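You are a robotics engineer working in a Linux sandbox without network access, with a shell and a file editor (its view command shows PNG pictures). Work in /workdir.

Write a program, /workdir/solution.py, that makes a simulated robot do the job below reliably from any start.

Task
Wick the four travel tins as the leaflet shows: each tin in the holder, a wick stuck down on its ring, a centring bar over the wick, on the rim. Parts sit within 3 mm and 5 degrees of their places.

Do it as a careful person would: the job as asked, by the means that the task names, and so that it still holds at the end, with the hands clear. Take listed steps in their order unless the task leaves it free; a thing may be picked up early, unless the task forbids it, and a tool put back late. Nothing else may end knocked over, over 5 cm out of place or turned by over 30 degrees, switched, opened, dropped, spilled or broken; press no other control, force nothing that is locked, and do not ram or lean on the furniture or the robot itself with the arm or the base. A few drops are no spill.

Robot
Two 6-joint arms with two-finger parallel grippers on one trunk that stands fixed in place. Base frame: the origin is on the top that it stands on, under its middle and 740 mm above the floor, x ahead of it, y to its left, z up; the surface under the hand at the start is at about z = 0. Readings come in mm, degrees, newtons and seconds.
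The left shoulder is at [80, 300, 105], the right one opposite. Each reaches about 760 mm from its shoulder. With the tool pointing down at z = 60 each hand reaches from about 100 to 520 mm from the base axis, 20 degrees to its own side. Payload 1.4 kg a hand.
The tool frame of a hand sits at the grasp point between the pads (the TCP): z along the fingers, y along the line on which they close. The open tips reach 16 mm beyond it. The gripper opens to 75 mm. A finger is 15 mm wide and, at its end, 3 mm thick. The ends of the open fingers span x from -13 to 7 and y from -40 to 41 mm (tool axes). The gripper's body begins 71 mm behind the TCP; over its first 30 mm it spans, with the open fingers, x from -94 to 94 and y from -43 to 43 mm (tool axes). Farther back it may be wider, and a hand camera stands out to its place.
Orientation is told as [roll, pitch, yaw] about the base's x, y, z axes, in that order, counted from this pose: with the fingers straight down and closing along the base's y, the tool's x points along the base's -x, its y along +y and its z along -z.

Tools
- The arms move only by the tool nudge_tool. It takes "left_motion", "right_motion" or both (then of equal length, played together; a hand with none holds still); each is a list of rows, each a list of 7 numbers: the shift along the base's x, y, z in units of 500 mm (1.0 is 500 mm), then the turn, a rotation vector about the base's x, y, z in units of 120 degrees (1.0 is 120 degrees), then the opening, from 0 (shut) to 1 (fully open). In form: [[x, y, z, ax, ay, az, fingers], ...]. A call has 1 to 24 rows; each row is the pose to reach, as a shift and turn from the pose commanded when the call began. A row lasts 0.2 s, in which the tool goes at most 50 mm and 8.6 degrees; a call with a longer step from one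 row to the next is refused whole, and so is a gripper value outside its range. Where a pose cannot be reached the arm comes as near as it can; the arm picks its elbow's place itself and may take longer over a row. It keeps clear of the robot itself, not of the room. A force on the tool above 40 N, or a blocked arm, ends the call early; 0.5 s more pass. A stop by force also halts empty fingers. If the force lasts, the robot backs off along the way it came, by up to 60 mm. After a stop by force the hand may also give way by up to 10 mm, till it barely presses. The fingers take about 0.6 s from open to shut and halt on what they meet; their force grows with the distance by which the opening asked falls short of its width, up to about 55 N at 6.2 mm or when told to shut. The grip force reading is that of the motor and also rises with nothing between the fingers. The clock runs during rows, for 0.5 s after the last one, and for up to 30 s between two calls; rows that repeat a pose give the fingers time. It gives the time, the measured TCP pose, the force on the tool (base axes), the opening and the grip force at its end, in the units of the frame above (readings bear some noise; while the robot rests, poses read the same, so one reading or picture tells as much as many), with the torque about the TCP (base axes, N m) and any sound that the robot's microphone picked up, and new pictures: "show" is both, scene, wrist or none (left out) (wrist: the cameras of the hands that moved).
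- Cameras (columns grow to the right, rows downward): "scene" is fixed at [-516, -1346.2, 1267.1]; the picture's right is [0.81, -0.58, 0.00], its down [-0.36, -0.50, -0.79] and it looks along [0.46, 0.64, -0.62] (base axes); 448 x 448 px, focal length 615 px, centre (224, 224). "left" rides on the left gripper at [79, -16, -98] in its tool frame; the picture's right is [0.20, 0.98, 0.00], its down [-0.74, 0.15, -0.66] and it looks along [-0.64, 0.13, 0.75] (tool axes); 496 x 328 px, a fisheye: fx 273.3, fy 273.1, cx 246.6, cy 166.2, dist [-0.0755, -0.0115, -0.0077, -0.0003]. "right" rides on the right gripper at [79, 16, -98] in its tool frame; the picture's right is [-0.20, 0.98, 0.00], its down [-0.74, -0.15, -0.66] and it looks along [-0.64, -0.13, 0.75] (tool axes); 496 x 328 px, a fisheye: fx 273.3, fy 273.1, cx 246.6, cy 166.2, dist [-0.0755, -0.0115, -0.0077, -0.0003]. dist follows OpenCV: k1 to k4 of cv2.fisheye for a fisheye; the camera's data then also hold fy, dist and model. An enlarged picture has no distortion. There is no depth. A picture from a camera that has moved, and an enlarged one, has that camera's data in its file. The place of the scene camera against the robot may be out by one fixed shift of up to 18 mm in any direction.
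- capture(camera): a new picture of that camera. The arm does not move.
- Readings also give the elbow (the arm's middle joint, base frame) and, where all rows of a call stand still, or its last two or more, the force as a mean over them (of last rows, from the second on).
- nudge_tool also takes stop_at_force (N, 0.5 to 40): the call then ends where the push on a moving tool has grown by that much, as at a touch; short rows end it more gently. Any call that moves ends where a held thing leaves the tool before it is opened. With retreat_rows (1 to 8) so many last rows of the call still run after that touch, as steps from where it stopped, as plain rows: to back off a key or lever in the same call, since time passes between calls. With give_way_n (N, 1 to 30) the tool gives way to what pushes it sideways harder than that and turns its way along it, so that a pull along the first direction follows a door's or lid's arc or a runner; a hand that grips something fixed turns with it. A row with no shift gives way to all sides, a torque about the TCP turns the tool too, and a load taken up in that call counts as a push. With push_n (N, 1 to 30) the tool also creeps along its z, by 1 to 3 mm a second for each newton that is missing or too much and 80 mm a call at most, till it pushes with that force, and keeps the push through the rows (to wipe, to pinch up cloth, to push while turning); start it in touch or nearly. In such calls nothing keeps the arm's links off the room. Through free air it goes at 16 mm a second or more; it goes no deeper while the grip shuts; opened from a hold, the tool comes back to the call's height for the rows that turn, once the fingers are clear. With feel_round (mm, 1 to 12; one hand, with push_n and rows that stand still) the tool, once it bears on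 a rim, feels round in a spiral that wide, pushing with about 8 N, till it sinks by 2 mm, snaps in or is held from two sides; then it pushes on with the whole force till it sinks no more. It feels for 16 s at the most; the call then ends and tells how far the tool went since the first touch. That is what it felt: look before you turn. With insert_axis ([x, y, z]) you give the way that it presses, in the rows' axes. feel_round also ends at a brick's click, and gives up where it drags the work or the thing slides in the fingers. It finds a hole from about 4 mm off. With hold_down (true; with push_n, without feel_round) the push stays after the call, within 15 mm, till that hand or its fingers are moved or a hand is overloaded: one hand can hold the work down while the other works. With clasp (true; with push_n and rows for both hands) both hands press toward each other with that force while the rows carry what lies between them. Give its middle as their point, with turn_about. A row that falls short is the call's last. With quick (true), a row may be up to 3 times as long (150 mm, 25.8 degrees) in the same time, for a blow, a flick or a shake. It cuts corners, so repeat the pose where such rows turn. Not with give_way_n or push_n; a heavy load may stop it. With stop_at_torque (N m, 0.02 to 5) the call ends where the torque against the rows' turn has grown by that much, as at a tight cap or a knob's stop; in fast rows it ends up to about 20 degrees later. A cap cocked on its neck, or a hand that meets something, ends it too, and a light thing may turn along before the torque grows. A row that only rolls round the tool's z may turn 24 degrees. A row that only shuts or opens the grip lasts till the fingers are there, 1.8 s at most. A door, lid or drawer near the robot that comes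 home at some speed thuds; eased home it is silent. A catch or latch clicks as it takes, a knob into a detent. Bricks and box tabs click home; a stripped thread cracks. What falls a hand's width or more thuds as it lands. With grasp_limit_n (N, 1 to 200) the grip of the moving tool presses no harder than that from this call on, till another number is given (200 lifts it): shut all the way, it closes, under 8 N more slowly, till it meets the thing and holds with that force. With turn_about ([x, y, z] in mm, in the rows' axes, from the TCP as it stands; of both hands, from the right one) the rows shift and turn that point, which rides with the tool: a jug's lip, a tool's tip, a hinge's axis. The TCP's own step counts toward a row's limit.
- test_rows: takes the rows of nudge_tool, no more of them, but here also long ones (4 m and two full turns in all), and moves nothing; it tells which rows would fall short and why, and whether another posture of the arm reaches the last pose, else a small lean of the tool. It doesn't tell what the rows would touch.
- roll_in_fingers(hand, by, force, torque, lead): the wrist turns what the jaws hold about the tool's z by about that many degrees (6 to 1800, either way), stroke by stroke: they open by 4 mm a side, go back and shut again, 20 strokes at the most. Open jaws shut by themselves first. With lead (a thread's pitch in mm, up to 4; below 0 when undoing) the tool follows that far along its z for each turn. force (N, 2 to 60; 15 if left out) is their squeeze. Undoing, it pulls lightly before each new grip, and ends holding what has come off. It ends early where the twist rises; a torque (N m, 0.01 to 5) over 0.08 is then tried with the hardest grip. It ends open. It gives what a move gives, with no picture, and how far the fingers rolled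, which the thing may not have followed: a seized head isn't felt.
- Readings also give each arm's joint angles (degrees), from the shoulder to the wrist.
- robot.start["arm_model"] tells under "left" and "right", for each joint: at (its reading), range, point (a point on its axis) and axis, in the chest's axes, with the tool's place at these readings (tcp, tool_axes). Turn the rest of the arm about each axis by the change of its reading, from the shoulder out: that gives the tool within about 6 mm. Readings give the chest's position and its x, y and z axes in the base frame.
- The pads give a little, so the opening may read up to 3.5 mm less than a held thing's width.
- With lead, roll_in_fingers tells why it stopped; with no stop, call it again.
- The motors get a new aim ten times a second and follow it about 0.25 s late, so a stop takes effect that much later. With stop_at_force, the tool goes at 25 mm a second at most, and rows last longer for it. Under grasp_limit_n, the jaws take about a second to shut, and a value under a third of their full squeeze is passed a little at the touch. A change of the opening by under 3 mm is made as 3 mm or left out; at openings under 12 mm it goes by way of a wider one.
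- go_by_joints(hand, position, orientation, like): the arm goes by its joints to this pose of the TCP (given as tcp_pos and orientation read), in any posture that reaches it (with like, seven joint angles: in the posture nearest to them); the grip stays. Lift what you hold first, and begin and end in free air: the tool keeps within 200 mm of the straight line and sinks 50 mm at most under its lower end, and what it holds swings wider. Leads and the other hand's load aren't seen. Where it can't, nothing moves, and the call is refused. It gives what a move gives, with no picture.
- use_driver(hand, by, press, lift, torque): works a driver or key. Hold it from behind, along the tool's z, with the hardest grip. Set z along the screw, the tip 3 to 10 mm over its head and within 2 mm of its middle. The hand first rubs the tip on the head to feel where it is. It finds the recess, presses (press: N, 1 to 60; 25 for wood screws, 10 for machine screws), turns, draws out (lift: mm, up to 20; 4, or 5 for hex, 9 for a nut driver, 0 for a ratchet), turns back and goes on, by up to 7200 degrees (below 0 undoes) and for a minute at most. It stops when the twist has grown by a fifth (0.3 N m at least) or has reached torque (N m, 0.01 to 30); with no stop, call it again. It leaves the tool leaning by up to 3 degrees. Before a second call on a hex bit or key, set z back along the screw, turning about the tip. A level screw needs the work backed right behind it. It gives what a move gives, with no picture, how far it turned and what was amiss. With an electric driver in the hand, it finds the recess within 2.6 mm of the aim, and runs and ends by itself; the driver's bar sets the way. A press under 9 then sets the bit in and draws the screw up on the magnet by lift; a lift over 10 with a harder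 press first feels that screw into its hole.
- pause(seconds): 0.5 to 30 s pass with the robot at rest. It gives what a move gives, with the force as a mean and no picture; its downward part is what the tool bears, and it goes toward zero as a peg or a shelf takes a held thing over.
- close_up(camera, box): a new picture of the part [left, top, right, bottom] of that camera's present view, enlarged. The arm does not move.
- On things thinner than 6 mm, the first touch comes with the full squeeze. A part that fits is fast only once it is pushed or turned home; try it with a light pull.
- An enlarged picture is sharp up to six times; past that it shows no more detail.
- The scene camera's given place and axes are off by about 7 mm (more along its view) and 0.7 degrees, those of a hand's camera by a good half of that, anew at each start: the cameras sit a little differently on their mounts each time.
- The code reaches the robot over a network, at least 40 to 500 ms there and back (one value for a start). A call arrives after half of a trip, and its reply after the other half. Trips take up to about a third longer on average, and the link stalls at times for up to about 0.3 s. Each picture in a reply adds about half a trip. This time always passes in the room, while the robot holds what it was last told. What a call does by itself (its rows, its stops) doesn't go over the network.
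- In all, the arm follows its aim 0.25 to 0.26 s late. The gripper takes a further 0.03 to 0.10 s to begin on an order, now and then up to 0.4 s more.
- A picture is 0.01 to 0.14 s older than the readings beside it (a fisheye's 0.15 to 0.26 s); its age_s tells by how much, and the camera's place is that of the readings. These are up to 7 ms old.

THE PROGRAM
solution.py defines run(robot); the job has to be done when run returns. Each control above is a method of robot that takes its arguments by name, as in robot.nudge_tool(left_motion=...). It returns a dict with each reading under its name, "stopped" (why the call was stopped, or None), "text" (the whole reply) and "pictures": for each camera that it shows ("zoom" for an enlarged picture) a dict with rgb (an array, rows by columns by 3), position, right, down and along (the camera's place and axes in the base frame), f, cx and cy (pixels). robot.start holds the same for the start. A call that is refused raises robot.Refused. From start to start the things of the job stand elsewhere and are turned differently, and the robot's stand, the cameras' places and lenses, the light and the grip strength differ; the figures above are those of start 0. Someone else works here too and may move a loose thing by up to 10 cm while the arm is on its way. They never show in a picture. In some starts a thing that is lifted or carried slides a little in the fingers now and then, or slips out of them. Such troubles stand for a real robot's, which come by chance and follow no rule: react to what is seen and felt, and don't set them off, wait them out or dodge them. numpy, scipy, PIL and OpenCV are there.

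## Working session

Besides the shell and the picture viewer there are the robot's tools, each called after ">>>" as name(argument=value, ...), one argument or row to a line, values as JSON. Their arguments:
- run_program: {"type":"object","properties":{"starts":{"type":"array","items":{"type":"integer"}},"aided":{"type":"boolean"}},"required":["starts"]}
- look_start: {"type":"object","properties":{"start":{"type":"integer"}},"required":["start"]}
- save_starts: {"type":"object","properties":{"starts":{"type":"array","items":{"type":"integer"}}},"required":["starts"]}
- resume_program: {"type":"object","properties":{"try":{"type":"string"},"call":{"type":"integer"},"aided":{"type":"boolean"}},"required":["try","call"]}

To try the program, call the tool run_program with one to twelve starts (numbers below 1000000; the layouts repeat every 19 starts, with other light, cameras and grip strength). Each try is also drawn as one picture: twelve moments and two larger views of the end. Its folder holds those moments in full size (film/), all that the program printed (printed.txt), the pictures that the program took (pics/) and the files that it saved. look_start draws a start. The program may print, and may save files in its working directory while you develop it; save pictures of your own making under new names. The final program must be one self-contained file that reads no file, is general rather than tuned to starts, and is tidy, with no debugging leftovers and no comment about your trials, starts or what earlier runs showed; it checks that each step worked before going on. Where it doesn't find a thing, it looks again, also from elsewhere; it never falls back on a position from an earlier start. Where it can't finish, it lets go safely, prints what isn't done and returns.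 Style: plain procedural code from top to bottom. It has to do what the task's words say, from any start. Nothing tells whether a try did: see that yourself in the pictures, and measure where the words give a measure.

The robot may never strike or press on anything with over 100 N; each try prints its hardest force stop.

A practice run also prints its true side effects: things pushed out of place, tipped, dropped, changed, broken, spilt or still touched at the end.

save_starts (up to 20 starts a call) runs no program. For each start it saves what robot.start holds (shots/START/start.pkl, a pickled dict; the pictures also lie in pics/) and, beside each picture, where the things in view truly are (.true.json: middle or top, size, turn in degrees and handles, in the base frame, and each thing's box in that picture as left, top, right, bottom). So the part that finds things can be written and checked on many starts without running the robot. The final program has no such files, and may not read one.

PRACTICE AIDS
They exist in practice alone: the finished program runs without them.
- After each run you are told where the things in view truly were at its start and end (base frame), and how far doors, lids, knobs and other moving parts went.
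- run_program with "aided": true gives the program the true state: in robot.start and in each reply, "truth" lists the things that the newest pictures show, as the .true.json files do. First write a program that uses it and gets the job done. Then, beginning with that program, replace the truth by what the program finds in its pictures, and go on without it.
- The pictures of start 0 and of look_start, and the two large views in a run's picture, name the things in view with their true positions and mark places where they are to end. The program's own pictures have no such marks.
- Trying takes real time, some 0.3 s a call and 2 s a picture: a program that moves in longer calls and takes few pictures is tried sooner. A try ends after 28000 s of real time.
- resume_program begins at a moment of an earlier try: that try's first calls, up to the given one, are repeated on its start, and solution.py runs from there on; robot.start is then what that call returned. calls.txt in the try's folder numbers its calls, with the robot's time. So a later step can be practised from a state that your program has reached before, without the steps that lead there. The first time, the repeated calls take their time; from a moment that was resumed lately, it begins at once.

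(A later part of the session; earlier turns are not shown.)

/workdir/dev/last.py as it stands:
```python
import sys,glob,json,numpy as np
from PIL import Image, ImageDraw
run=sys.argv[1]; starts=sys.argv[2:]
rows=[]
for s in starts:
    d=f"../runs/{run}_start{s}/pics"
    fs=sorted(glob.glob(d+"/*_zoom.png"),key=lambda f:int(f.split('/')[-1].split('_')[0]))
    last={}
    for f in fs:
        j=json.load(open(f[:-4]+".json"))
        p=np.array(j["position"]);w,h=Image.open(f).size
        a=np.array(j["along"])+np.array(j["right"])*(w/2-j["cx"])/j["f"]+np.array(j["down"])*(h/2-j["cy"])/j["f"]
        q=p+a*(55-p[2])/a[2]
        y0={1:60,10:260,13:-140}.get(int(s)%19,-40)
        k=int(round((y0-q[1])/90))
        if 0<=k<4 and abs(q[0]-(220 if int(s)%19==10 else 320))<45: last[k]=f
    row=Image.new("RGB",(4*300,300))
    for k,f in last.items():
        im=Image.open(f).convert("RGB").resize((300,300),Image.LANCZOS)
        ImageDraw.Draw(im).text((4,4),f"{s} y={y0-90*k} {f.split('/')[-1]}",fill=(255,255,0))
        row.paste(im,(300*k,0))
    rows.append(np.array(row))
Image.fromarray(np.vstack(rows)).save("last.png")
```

>>> run_program(
  starts=[235,236,237,239,240,241,242,243,244,245,246,247],
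)

```text
start 235: the program ran to its end; ended at 549 s after 432 calls; force stops 0; side effects: none; picture: runs/059_start235/film.png
truly, at the start (base frame, mm): travel tin middle [197.0, -82.0, 19.0], turned 67.0 degrees; tabbed wick middle [469.0, -95.0, 51.0], turned 89.0 degrees; centring bar middle [487.0, -450.0, 11.0], turned 77.0 degrees; travel tin middle [407.0, 151.0, 19.0], turned 50.0 degrees; tabbed wick middle [468.0, -143.0, 51.0], turned 89.0 degrees; centring bar middle [351.0, -430.0, 11.0], turned 173.0 degrees; travel tin middle [415.0, 50.0, 19.0], turned 6.0 degrees; tabbed wick middle [467.0, -191.0, 51.0], turned 89.0 degrees; centring bar middle [405.0, -531.0, 11.0], turned -165.0 degrees; travel tin middle [410.0, 261.0, 19.0], turned 39.0 degrees; tabbed wick middle [466.0, -239.0, 51.0], turned 89.0 degrees; centring bar middle [171.0, -208.0, 11.0], turned -42.0 degrees; wick plate middle [463.0, -167.0, 3.0], turned -91.0 degrees; leaflet middle [619.0, -175.0, 133.0], turned -90.0 degrees; wick spool middle [630.0, 325.0, 40.0], turned 90.0 degrees; lid carton middle [630.0, -655.0, 40.0], turned -97.0 degrees
truly, at the end (base frame, mm): travel tin middle [320.0, -310.0, 25.0], turned 7.0 degrees; tabbed wick middle [318.0, -310.0, 55.0], turned 27.0 degrees; centring bar middle [319.0, -41.0, 48.0], turned -179.0 degrees; travel tin middle [321.0, -130.0, 25.0], turned 19.0 degrees; tabbed wick middle [321.0, -129.0, 55.0], turned 47.0 degrees; centring bar middle [319.0, -310.0, 48.0], turned -180.0 degrees; travel tin middle [319.0, -220.0, 25.0], turned 7.0 degrees; centring bar middle [318.0, -220.0, 48.0], turned -180.0 degrees; travel tin middle [319.0, -40.0, 25.0], turned -5.0 degrees; tabbed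 wick middle [320.0, -40.0, 55.0], turned 134.0 degrees; centring bar middle [321.0, -130.0, 48.0], turned 0.0 degrees
All four tins are wicked.

start 236: the program ran to its end; ended at 736 s after 470 calls; force stops 0; side effects: none; picture: runs/059_start236/film.png
truly, at the start (base frame, mm): travel tin middle [137.0, -59.0, 19.0], turned 167.0 degrees; tabbed wick middle [463.0, -143.0, 51.0], turned 91.0 degrees; centring bar middle [445.0, -412.0, 11.0], turned -18.0 degrees; travel tin middle [378.0, 87.0, 19.0], turned 75.0 degrees; tabbed wick middle [463.0, -191.0, 51.0], turned 91.0 degrees; centring bar middle [399.0, -277.0, 11.0], turned 92.0 degrees; travel tin middle [507.0, 210.0, 19.0], turned 62.0 degrees; tabbed wick middle [464.0, -239.0, 51.0], turned 91.0 degrees; centring bar middle [283.0, -423.0, 11.0], turned -137.0 degrees; travel tin middle [233.0, 81.0, 19.0], turned 86.0 degrees; tabbed wick middle [465.0, -287.0, 51.0], turned 91.0 degrees; centring bar middle [184.0, -526.0, 11.0], turned 78.0 degrees; wick plate middle [459.0, -215.0, 3.0], turned -89.0 degrees; wick spool middle [630.0, 325.0, 40.0], turned 90.0 degrees; leaflet middle [612.0, -156.0, 133.0], turned -90.0 degrees; lid carton middle [630.0, -655.0, 40.0], turned -97.0 degrees
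truly, at the end (base frame, mm): travel tin middle [319.0, -220.0, 25.0], turned 150.0 degrees; tabbed wick middle [319.0, -220.0, 55.0], turned 80.0 degrees; centring bar middle [318.0, -220.0, 48.0], turned 0.0 degrees; travel tin middle [319.0, -40.0, 25.0], turned 56.0 degrees; tabbed wick middle [319.0, -40.0, 55.0], turned 71.0 degrees; centring bar middle [318.0, -40.0, 48.0], turned 179.0 degrees; travel tin middle [320.0, -130.0, 25.0], turned 18.0 degrees; tabbed wick middle [319.0, -130.0, 55.0], turned 57.0 degrees; centring bar middle [320.0, -129.0, 48.0], turned -180.0 degrees; travel tin middle [321.0, -310.0, 25.0], turned 9.0 degrees; tabbed wick middle [320.0, -310.0, 55.0], turned 93.0 degrees; centring bar middle [320.0, -310.0, 48.0], turned 180.0 degrees; mould tube middle [340.0, 810.0, 45.0], turned 90.0 degrees; mould tube middle [340.0, 880.0, 45.0], turned 90.0 degrees; mould tube middle [408.0, 845.0, 45.0], turned 90.0 degrees; wick plate middle [459.0, -215.0, 3.0], turned -89.0 degrees
Trying again: the wick slipped out of the fingers.
All four tins are wicked.

start 237: the program ran to its end; ended at 658 s after 477 calls; force stops 0; side effects: none; picture: runs/059_start237/film.png
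truly, at the start (base frame, mm): travel tin middle [183.0, -130.0, 19.0], turned 104.0 degrees; tabbed wick middle [434.0, -92.0, 51.0], turned 98.0 degrees; centring bar middle [271.0, -563.0, 11.0], turned 55.0 degrees; travel tin middle [174.0, 213.0, 19.0], turned 7.0 degrees; tabbed wick middle [440.0, -140.0, 51.0], turned 98.0 degrees; centring bar middle [423.0, -490.0, 11.0], turned 58.0 degrees; travel tin middle [204.0, 68.0, 19.0], turned 69.0 degrees; tabbed wick middle [447.0, -188.0, 51.0], turned 98.0 degrees; centring bar middle [437.0, -362.0, 11.0], turned -127.0 degrees; travel tin middle [313.0, 210.0, 19.0], turned 48.0 degrees; tabbed wick middle [454.0, -235.0, 51.0], turned 98.0 degrees; centring bar middle [178.0, -268.0, 11.0], turned 152.0 degrees; wick plate middle [439.0, -164.0, 3.0], turned -82.0 degrees; leaflet middle [611.0, -181.0, 133.0], turned -89.0 degrees; wick spool middle [630.0, 325.0, 40.0], turned 90.0 degrees; lid carton middle [630.0, -655.0, 40.0], turned -97.0 degrees
truly, at the end (base frame, mm): travel tin middle [320.0, -310.0, 25.0], turned 17.0 degrees; tabbed wick middle [321.0, -129.0, 55.0], turned 62.0 degrees; centring bar middle [319.0, -129.0, 48.0], turned 180.0 degrees; travel tin middle [320.0, -39.0, 25.0], turned -55.0 degrees; tabbed wick middle [320.0, -220.0, 55.0], turned 53.0 degrees; centring bar middle [319.0, -220.0, 48.0], turned 0.0 degrees; travel tin middle [319.0, -220.0, 25.0], turned 7.0 degrees; tabbed wick middle [320.0, -38.0, 55.0], turned 80.0 degrees; centring bar middle [319.0, -39.0, 48.0], turned -180.0 degrees; travel tin middle [320.0, -129.0, 25.0], turned 15.0 degrees; tabbed wick middle [322.0, -309.0, 55.0], turned 99.0 degrees; centring bar middle [321.0, -310.0,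 48.0], turned 180.0 degrees
Trying again: the tin is not where it was.
All four tins are wicked.

start 239: the program ran to its end; ended at 770 s after 503 calls; force stops 0; side effects: none; picture: runs/059_start239/film.png
truly, at the start (base frame, mm): travel tin middle [136.0, 73.0, 19.0], turned -114.0 degrees; tabbed wick middle [470.0, -57.0, 51.0], turned 79.0 degrees; centring bar middle [339.0, -458.0, 11.0], turned 171.0 degrees; travel tin middle [557.0, 113.0, 19.0], turned -158.0 degrees; tabbed wick middle [461.0, -104.0, 51.0], turned 79.0 degrees; centring bar middle [222.0, -436.0, 11.0], turned -151.0 degrees; travel tin middle [360.0, 175.0, 19.0], turned -170.0 degrees; tabbed wick middle [451.0, -151.0, 51.0], turned 79.0 degrees; centring bar middle [434.0, -312.0, 11.0], turned 33.0 degrees; travel tin middle [240.0, 57.0, 19.0], turned 56.0 degrees; tabbed wick middle [442.0, -198.0, 51.0], turned 79.0 degrees; centring bar middle [364.0, -579.0, 11.0], turned 78.0 degrees; wick plate middle [451.0, -127.0, 3.0], turned -101.0 degrees; leaflet middle [619.0, -175.0, 133.0], turned -90.0 degrees; wick spool middle [630.0, 325.0, 40.0], turned 90.0 degrees; lid carton middle [630.0, -655.0, 40.0], turned -97.0 degrees
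truly, at the end (base frame, mm): travel tin middle [320.0, -311.0, 25.0], turned 95.0 degrees; tabbed wick middle [320.0, -130.0, 55.0], turned 52.0 degrees; centring bar middle [320.0, -309.0, 48.0], turned 180.0 degrees; travel tin middle [320.0, -129.0, 25.0], turned -171.0 degrees; tabbed wick middle [320.0, -310.0, 55.0], turned 35.0 degrees; centring bar middle [319.0, -39.0, 48.0], turned 180.0 degrees; travel tin middle [319.0, -40.0, 25.0], turned 162.0 degrees; tabbed wick middle [322.0, -218.0, 55.0], turned 50.0 degrees; centring bar middle [320.0, -130.0, 48.0], turned 0.0 degrees; travel tin middle [321.0, -219.0, 25.0], turned -3.0 degrees; tabbed wick middle [319.0, -39.0, 55.0], turned 72.0 degrees; centring bar middle [321.0, -219.0, 48.0], turned 180.0 degrees
Trying again: the tin is not where it was.
All four tins are wicked.

start 240: the program ran to its end; ended at 592 s after 476 calls; force stops 0; side effects: none; picture: runs/059_start240/film.png
truly, at the start (base frame, mm): travel tin middle [165.0, -90.0, 19.0], turned 109.0 degrees; tabbed wick middle [447.0, -181.0, 51.0], turned 81.0 degrees; centring bar middle [244.0, -482.0, 11.0], turned -27.0 degrees; travel tin middle [277.0, 123.0, 19.0], turned -67.0 degrees; tabbed wick middle [440.0, -229.0, 51.0], turned 81.0 degrees; centring bar middle [331.0, -552.0, 11.0], turned -102.0 degrees; travel tin middle [427.0, 67.0, 19.0], turned -178.0 degrees; tabbed wick middle [432.0, -276.0, 51.0], turned 81.0 degrees; centring bar middle [213.0, -211.0, 11.0], turned 164.0 degrees; travel tin middle [288.0, 242.0, 19.0], turned 150.0 degrees; tabbed wick middle [425.0, -323.0, 51.0], turned 81.0 degrees; centring bar middle [557.0, -468.0, 11.0], turned 148.0 degrees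; wick spool middle [630.0, 325.0, 40.0], turned 90.0 degrees; wick plate middle [431.0, -251.0, 3.0], turned -99.0 degrees; lid carton middle [630.0, -655.0, 40.0], turned -97.0 degrees; leaflet middle [618.0, -194.0, 133.0], turned -90.0 degrees
truly, at the end (base frame, mm): travel tin middle [320.0, -311.0, 25.0], turned 64.0 degrees; tabbed wick middle [321.0, -129.0, 55.0], turned 107.0 degrees; centring bar middle [320.0, -311.0, 48.0], turned 0.0 degrees; travel tin middle [321.0, -220.0, 25.0], turned -97.0 degrees; tabbed wick middle [321.0, -220.0, 55.0], turned 51.0 degrees; centring bar middle [320.0, -129.0, 48.0], turned 0.0 degrees; travel tin middle [321.0, -130.0, 25.0], turned 167.0 degrees; tabbed wick middle [320.0, -39.0, 55.0], turned 82.0 degrees; centring bar middle [321.0, -220.0, 48.0], turned 180.0 degrees; travel tin middle [320.0, -39.0, 25.0], turned 105.0 degrees; tabbed wick middle [321.0, -310.0, 55.0], turned 138.0 degrees; centring bar middle [320.0, -39.0, 48.0], turned -179.0 degrees; wick plate middle [431.0, -251.0, 3.0], turned -99.0 degrees
All four tins are wicked.

start 241: the program ran to its end; ended at 634 s after 425 calls; force stops 0; side effects: none; picture: runs/059_start241/film.png
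truly, at the start (base frame, mm): travel tin middle [180.0, -175.0, 19.0], turned -79.0 degrees; tabbed wick middle [465.0, -254.0, 51.0], turned 87.0 degrees; centring bar middle [467.0, -485.0, 11.0], turned 86.0 degrees; travel tin middle [202.0, -76.0, 19.0], turned -31.0 degrees; tabbed wick middle [462.0, -302.0, 51.0], turned 87.0 degrees; centring bar middle [311.0, -577.0, 11.0], turned -144.0 degrees; travel tin middle [224.0, 132.0, 19.0], turned 78.0 degrees; tabbed wick middle [460.0, -350.0, 51.0], turned 87.0 degrees; travel tin middle [434.0, 95.0, 19.0], turned 131.0 degrees; tabbed wick middle [457.0, -398.0, 51.0], turned 87.0 degrees; centring bar middle [240.0, -691.0, 11.0], turned 55.0 degrees; wick plate middle [456.0, -326.0, 3.0], turned -93.0 degrees; leaflet middle [616.0, -291.0, 133.0], turned -89.0 degrees; wick spool middle [630.0, 225.0, 40.0], turned 90.0 degrees; mould tube middle [340.0, 710.0, 45.0], turned 90.0 degrees
truly, at the end (base frame, mm): travel tin middle [320.0, -229.0, 25.0], turned -64.0 degrees; tabbed wick middle [321.0, -138.0, 55.0], turned 115.0 degrees; centring bar middle [320.0, -139.0, 48.0], turned 180.0 degrees; travel tin middle [320.0, -319.0, 25.0], turned -113.0 degrees; tabbed wick middle [319.0, -320.0, 55.0], turned 136.0 degrees; centring bar middle [320.0, -319.0, 48.0], turned 178.0 degrees; travel tin middle [320.0, -410.0, 25.0], turned -12.0 degrees; tabbed wick middle [319.0, -410.0, 55.0], turned 122.0 degrees; centring bar middle [319.0, -229.0, 48.0], turned -180.0 degrees; travel tin middle [320.0, -139.0, 25.0], turned 100.0 degrees; tabbed wick middle [320.0, -230.0, 55.0], turned 166.0 degrees; centring bar middle [320.0, -409.0, 48.0], turned 180.0 degrees; wick plate middle [456.0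, -326.0, 3.0], turned -93.0 degrees
All four tins are wicked.

start 242: the program ran to its end; ended at 770 s after 507 calls; force stops 0; side effects: none; picture: runs/059_start242/film.png
truly, at the start (base frame, mm): travel tin middle [525.0, 177.0, 19.0], turned -66.0 degrees; tabbed wick middle [455.0, -91.0, 51.0], turned 78.0 degrees; centring bar middle [206.0, -150.0, 11.0], turned -14.0 degrees; travel tin middle [347.0, 184.0, 19.0], turned 27.0 degrees; tabbed wick middle [445.0, -138.0, 51.0], turned 78.0 degrees; centring bar middle [493.0, -484.0, 11.0], turned -83.0 degrees; travel tin middle [134.0, -54.0, 19.0], turned -39.0 degrees; tabbed wick middle [434.0, -185.0, 51.0], turned 78.0 degrees; centring bar middle [234.0, -417.0, 11.0], turned 95.0 degrees; travel tin middle [446.0, 17.0, 19.0], turned -1.0 degrees; tabbed wick middle [424.0, -231.0, 51.0], turned 78.0 degrees; centring bar middle [300.0, -577.0, 11.0], turned -177.0 degrees; wick plate middle [434.0, -160.0, 3.0], turned -102.0 degrees; leaflet middle [613.0, -192.0, 133.0], turned -90.0 degrees; wick spool middle [630.0, 325.0, 40.0], turned 90.0 degrees; lid carton middle [630.0, -655.0, 40.0], turned -97.0 degrees
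truly, at the end (base frame, mm): travel tin middle [320.0, -129.0, 25.0], turned -112.0 degrees; tabbed wick middle [322.0, -219.0, 55.0], turned 93.0 degrees; centring bar middle [322.0, -219.0, 48.0], turned 0.0 degrees; travel tin middle [321.0, -39.0, 25.0], turned -3.0 degrees; tabbed wick middle [320.0, -128.0, 55.0], turned 58.0 degrees; centring bar middle [320.0, -39.0, 48.0], turned 0.0 degrees; travel tin middle [320.0, -310.0, 25.0], turned -93.0 degrees; tabbed wick middle [320.0, -39.0, 55.0], turned 77.0 degrees; centring bar middle [319.0, -310.0, 48.0], turned -180.0 degrees; travel tin middle [321.0, -219.0, 25.0], turned -26.0 degrees; tabbed wick middle [319.0, -310.0, 55.0], turned 27.0 degrees; centring bar middle [320.0, -129.0, 48.0], turned 180.0 degrees; mould tube middle [340.0, 810.0, 45.0], turned 90.0 degrees; mould tube middle [340.0, 880.0, 45.0], turned 90.0 degrees; mould tube middle [408.0, 845.0, 45.0], turned 90.0 degrees
Trying again: the tin slipped out of the fingers.
Trying again: the tin is not where it was.
All four tins are wicked.

start 243: the program ran to its end; ended at 656 s after 511 calls; force stops 0; side effects: none; picture: runs/059_start243/film.png
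truly, at the start (base frame, mm): travel tin middle [179.0, 20.0, 19.0], turned -140.0 degrees; tabbed wick middle [467.0, -52.0, 51.0], turned 91.0 degrees; centring bar middle [404.0, -396.0, 11.0], turned 30.0 degrees; travel tin middle [289.0, 97.0, 19.0], turned -139.0 degrees; tabbed wick middle [468.0, -100.0, 51.0], turned 91.0 degrees; centring bar middle [173.0, -269.0, 11.0], turned -158.0 degrees; travel tin middle [311.0, 247.0, 19.0], turned -83.0 degrees; tabbed wick middle [469.0, -148.0, 51.0], turned 91.0 degrees; centring bar middle [515.0, -536.0, 11.0], turned -87.0 degrees; travel tin middle [450.0, 47.0, 19.0], turned -124.0 degrees; tabbed wick middle [470.0, -196.0, 51.0], turned 91.0 degrees; centring bar middle [361.0, -476.0, 11.0], turned -143.0 degrees; wick plate middle [464.0, -124.0, 3.0], turned -89.0 degrees; wick spool middle [630.0, 325.0, 40.0], turned 90.0 degrees; leaflet middle [615.0, -183.0, 133.0], turned -91.0 degrees; lid carton middle [630.0, -655.0, 40.0], turned -97.0 degrees
truly, at the end (base frame, mm): travel tin middle [321.0, -310.0, 25.0], turned 143.0 degrees; tabbed wick middle [319.0, -40.0, 55.0], turned 73.0 degrees; centring bar middle [321.0, -220.0, 48.0], turned 0.0 degrees; travel tin middle [321.0, -220.0, 25.0], turned -172.0 degrees; tabbed wick middle [319.0, -310.0, 55.0], turned 29.0 degrees; centring bar middle [321.0, -310.0, 48.0], turned -179.0 degrees; travel tin middle [320.0, -40.0, 25.0], turned -115.0 degrees; centring bar middle [318.0, -40.0, 48.0], turned 1.0 degrees; travel tin middle [320.0, -129.0, 25.0], turned -171.0 degrees; tabbed wick middle [320.0, -221.0, 55.0], turned 100.0 degrees; centring bar middle [320.0, -129.0, 48.0], turned -180.0 degrees
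All four tins are wicked.

start 244: the program ran to its end; ended at 825 s after 550 calls; force stops 0; side effects: none; picture: runs/059_start244/film.png
truly, at the start (base frame, mm): travel tin middle [203.0, -185.0, 19.0], turned -21.0 degrees; tabbed wick middle [423.0, -24.0, 51.0], turned 90.0 degrees; centring bar middle [431.0, -298.0, 11.0], turned -98.0 degrees; travel tin middle [349.0, 119.0, 19.0], turned 144.0 degrees; tabbed wick middle [423.0, -72.0, 51.0], turned 90.0 degrees; centring bar middle [377.0, -505.0, 11.0], turned -102.0 degrees; travel tin middle [240.0, 214.0, 19.0], turned -101.0 degrees; tabbed wick middle [424.0, -120.0, 51.0], turned 90.0 degrees; centring bar middle [277.0, -669.0, 11.0], turned 87.0 degrees; travel tin middle [326.0, 264.0, 19.0], turned 83.0 degrees; tabbed wick middle [424.0, -168.0, 51.0], turned 90.0 degrees; centring bar middle [500.0, -537.0, 11.0], turned 91.0 degrees; wick plate middle [419.0, -96.0, 3.0], turned -90.0 degrees; wick spool middle [630.0, 325.0, 40.0], turned 90.0 degrees; leaflet middle [601.0, -60.0, 133.0], turned -90.0 degrees; lid carton middle [630.0, -655.0, 40.0], turned -97.0 degrees
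truly, at the end (base frame, mm): travel tin middle [321.0, -310.0, 25.0], turned -67.0 degrees; tabbed wick middle [320.0, -310.0, 55.0], turned 34.0 degrees; centring bar middle [321.0, -130.0, 48.0], turned -180.0 degrees; travel tin middle [321.0, -130.0, 25.0], turned 117.0 degrees; tabbed wick middle [320.0, -39.0, 55.0], turned 115.0 degrees; centring bar middle [321.0, -221.0, 48.0], turned 0.0 degrees; travel tin middle [321.0, -220.0, 25.0], turned -78.0 degrees; tabbed wick middle [322.0, -130.0, 55.0], turned 61.0 degrees; centring bar middle [321.0, -40.0, 48.0], turned -180.0 degrees; travel tin middle [320.0, -39.0, 25.0], turned 28.0 degrees; tabbed wick middle [322.0, -221.0, 55.0], turned 49.0 degrees; centring bar middle [320.0, -309.0, 48.0], turned -180.0 degrees
Trying again: the tin is not where it was.
Trying again: the tin slipped out of the fingers.
Trying again: the wick slipped out of the fingers.
All four tins are wicked.

start 245: the program ran to its end; ended at 828 s after 569 calls; force stops 0; side effects: none; picture: runs/059_start245/film.png
truly, at the start (base frame, mm): travel tin middle [293.0, 99.0, 19.0], turned -134.0 degrees; tabbed wick middle [438.0, -40.0, 51.0], turned 94.0 degrees; centring bar middle [377.0, -505.0, 11.0], turned 102.0 degrees; travel tin middle [211.0, 222.0, 19.0], turned 94.0 degrees; tabbed wick middle [441.0, -88.0, 51.0], turned 94.0 degrees; centring bar middle [442.0, -580.0, 11.0], turned 80.0 degrees; travel tin middle [185.0, -76.0, 19.0], turned 68.0 degrees; tabbed wick middle [445.0, -136.0, 51.0], turned 94.0 degrees; centring bar middle [612.0, -412.0, 11.0], turned 135.0 degrees; travel tin middle [409.0, 134.0, 19.0], turned 12.0 degrees; tabbed wick middle [449.0,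 -184.0, 51.0], turned 94.0 degrees; centring bar middle [383.0, -378.0, 11.0], turned 48.0 degrees; wick plate middle [438.0, -113.0, 3.0], turned -86.0 degrees; wick spool middle [630.0, 325.0, 40.0], turned 90.0 degrees; leaflet middle [602.0, -147.0, 133.0], turned -91.0 degrees; lid carton middle [630.0, -655.0, 40.0], turned -97.0 degrees
truly, at the end (base frame, mm): travel tin middle [321.0, -311.0, 25.0], turned 137.0 degrees; tabbed wick middle [319.0, -40.0, 55.0], turned 76.0 degrees; centring bar middle [320.0, -129.0, 48.0], turned 180.0 degrees; travel tin middle [319.0, -40.0, 25.0], turned 49.0 degrees; tabbed wick middle [321.0, -129.0, 55.0], turned 62.0 degrees; centring bar middle [321.0, -220.0, 48.0], turned 180.0 degrees; travel tin middle [321.0, -220.0, 25.0], turned 23.0 degrees; tabbed wick middle [321.0, -220.0, 55.0], turned 49.0 degrees; centring bar middle [319.0, -40.0, 48.0], turned -179.0 degrees; travel tin middle [321.0, -129.0, 25.0], turned -23.0 degrees; tabbed wick middle [320.0, -312.0, 55.0], turned 20.0 degrees; centring bar middle [320.0, -311.0, 48.0], turned 0.0 degrees
Trying again: the bar slipped out of the fingers.
All four tins are wicked.

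start 246: the program ran to its end; ended at 565 s after 448 calls; force stops 0; side effects: none; picture: runs/059_start246/film.png
truly, at the start (base frame, mm): travel tin middle [309.0, 90.0, 19.0], turned -68.0 degrees; tabbed wick middle [465.0, -205.0, 51.0], turned 80.0 degrees; centring bar middle [515.0, -545.0, 11.0], turned 66.0 degrees; travel tin middle [205.0, -92.0, 19.0], turned -24.0 degrees; tabbed wick middle [456.0, -253.0, 51.0], turned 80.0 degrees; centring bar middle [403.0, -567.0, 11.0], turned 139.0 degrees; travel tin middle [130.0, 64.0, 19.0], turned 84.0 degrees; tabbed wick middle [448.0, -300.0, 51.0], turned 80.0 degrees; centring bar middle [204.0, -187.0, 11.0], turned -124.0 degrees; travel tin middle [439.0, 89.0, 19.0], turned 119.0 degrees; tabbed wick middle [439.0, -347.0, 51.0], turned 80.0 degrees; wick plate middle [447.0, -275.0, 3.0], turned -100.0 degrees; leaflet middle [615.0, -177.0, 133.0], turned -89.0 degrees; wick spool middle [630.0, 325.0, 40.0], turned 90.0 degrees; lid carton middle [630.0, -655.0, 40.0], turned -97.0 degrees
truly, at the end (base frame, mm): travel tin middle [321.0, -310.0, 25.0], turned -126.0 degrees; tabbed wick middle [319.0, -39.0, 55.0], turned 51.0 degrees; centring bar middle [319.0, -39.0, 48.0], turned -180.0 degrees; travel tin middle [320.0, -130.0, 25.0], turned -54.0 degrees; tabbed wick middle [319.0, -220.0, 55.0], turned 156.0 degrees; centring bar middle [318.0, -219.0, 48.0], turned 179.0 degrees; travel tin middle [319.0, -220.0, 25.0], turned 40.0 degrees; tabbed wick middle [320.0, -310.0, 55.0], turned 157.0 degrees; centring bar middle [320.0, -130.0, 48.0], turned -180.0 degrees; travel tin middle [319.0, -39.0, 25.0], turned 89.0 degrees; tabbed wick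 middle [321.0, -129.0, 55.0], turned 170.0 degrees; centring bar middle [320.0, -309.0, 48.0], turned 0.0 degrees; wick plate middle [447.0, -275.0, 3.0], turned -100.0 degrees
All four tins are wicked.

start 247: the program ran to its end; ended at 685 s after 470 calls; force stops 0; side effects: none; picture: runs/059_start247/film.png
truly, at the start (base frame, mm): travel tin middle [214.0, 223.0, 19.0], turned -63.0 degrees; tabbed wick middle [441.0, -93.0, 51.0], turned 92.0 degrees; centring bar middle [459.0, -623.0, 11.0], turned 170.0 degrees; travel tin middle [413.0, 194.0, 19.0], turned -127.0 degrees; tabbed wick middle [442.0, -141.0, 51.0], turned 92.0 degrees; centring bar middle [238.0, -425.0, 11.0], turned 106.0 degrees; travel tin middle [340.0, 74.0, 19.0], turned -80.0 degrees; tabbed wick middle [444.0, -189.0, 51.0], turned 92.0 degrees; centring bar middle [336.0, -545.0, 11.0], turned 11.0 degrees; travel tin middle [149.0, -71.0, 19.0], turned 65.0 degrees; tabbed wick middle [445.0, -237.0, 51.0], turned 92.0 degrees; centring bar middle [397.0, -415.0, 11.0], turned -85.0 degrees; wick plate middle [438.0, -166.0, 3.0], turned -88.0 degrees; leaflet middle [585.0, -175.0, 133.0], turned -90.0 degrees; wick spool middle [630.0, 325.0, 40.0], turned 90.0 degrees; lid carton middle [630.0, -655.0, 40.0], turned -97.0 degrees
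truly, at the end (base frame, mm): travel tin middle [319.0, -40.0, 25.0], turned -108.0 degrees; tabbed wick middle [320.0, -40.0, 55.0], turned 74.0 degrees; centring bar middle [319.0, -311.0, 48.0], turned 180.0 degrees; travel tin middle [320.0, -129.0, 25.0], turned -170.0 degrees; tabbed wick middle [320.0, -220.0, 55.0], turned 46.0 degrees; centring bar middle [319.0, -40.0, 48.0], turned 179.0 degrees; travel tin middle [320.0, -220.0, 25.0], turned -95.0 degrees; tabbed wick middle [319.0, -310.0, 55.0], turned 27.0 degrees; centring bar middle [320.0, -129.0, 48.0], turned 0.0 degrees; travel tin middle [319.0, -310.0, 25.0], turned -10.0 degrees; tabbed wick middle [320.0, -130.0, 55.0], turned 121.0 degrees; centring bar middle [320.0, -221.0, 48.0], turned 0.0 degrees
All four tins are wicked.
```

```bash
cd /workdir/dev; python3 last.py 059 235 243 239 244; cd ../runs; for r in 057 058 059; do for d in ${r}_start*; do if grep -q "Trying\|Not done\|Leaving" $d/printed.txt; then echo "$d: $(grep 'Trying\|Not done\|Leaving' $d/printed.txt | sed 's/Trying again: //' | tr '\n' ' ')"; fi; done; done; echo; grep -l "slipped" 05[789]_start*/printed.txt | wc -l; grep -h "slipped" 05[789]_start*/printed.txt | sort | uniq -c; grep -l "not where\|not seen" 05[789]_start*/printed.txt | wc -l; grep -l "All four" 05[789]_start*/printed.txt | wc -l
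```

```text
057_start213: the tin slipped out of the fingers. 
057_start218: the tin is not where it was. 
057_start219: the tin is not seen in the fingers as it was taken. the tin is not where it was. the tin slipped out of the fingers. 
058_start227: the tin is not where it was. 
058_start228: the tin slipped out of the fingers. the tin slipped out of the fingers. 
058_start229: the tin is not where it was. 
058_start231: the tin slipped out of the fingers. 
058_start232: the tin is not where it was. 
058_start233: the tin is not where it was. 
059_start236: the wick slipped out of the fingers. 
059_start237: the tin is not where it was. 
059_start239: the tin is not where it was. 
059_start242: the tin slipped out of the fingers. the tin is not where it was. 
059_start244: the tin is not where it was. the tin slipped out of the fingers. the wick slipped out of the fingers. 
059_start245: the bar slipped out of the fingers. 

8
      1 Trying again: the bar slipped out of the fingers.
      7 Trying again: the tin slipped out of the fingers.
      2 Trying again: the wick slipped out of the fingers.
10
36
```

View /workdir/dev/last.png

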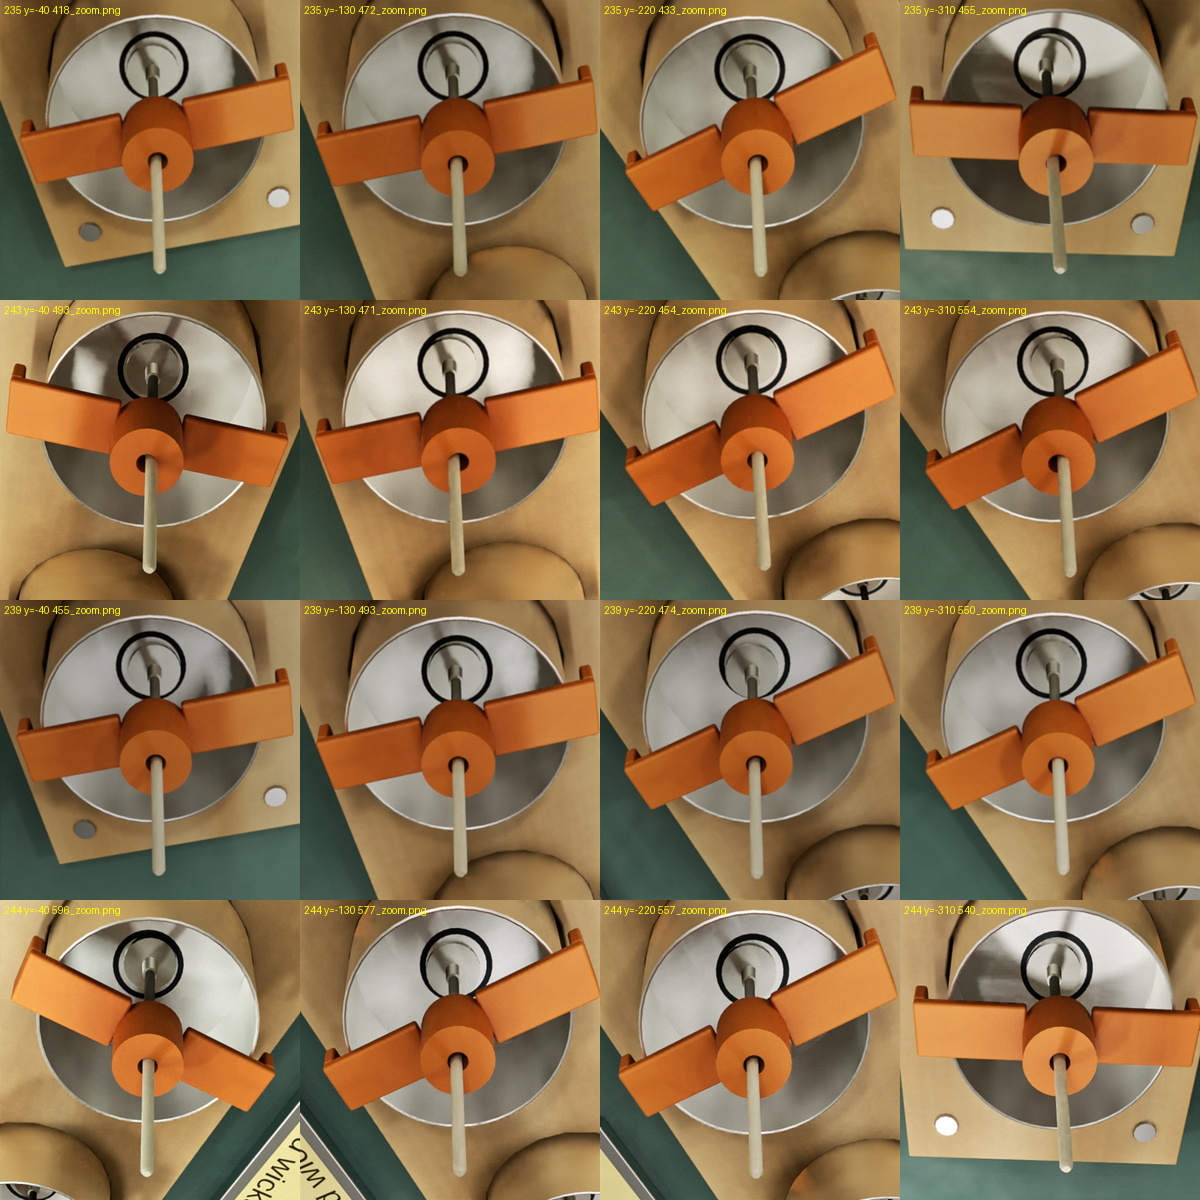

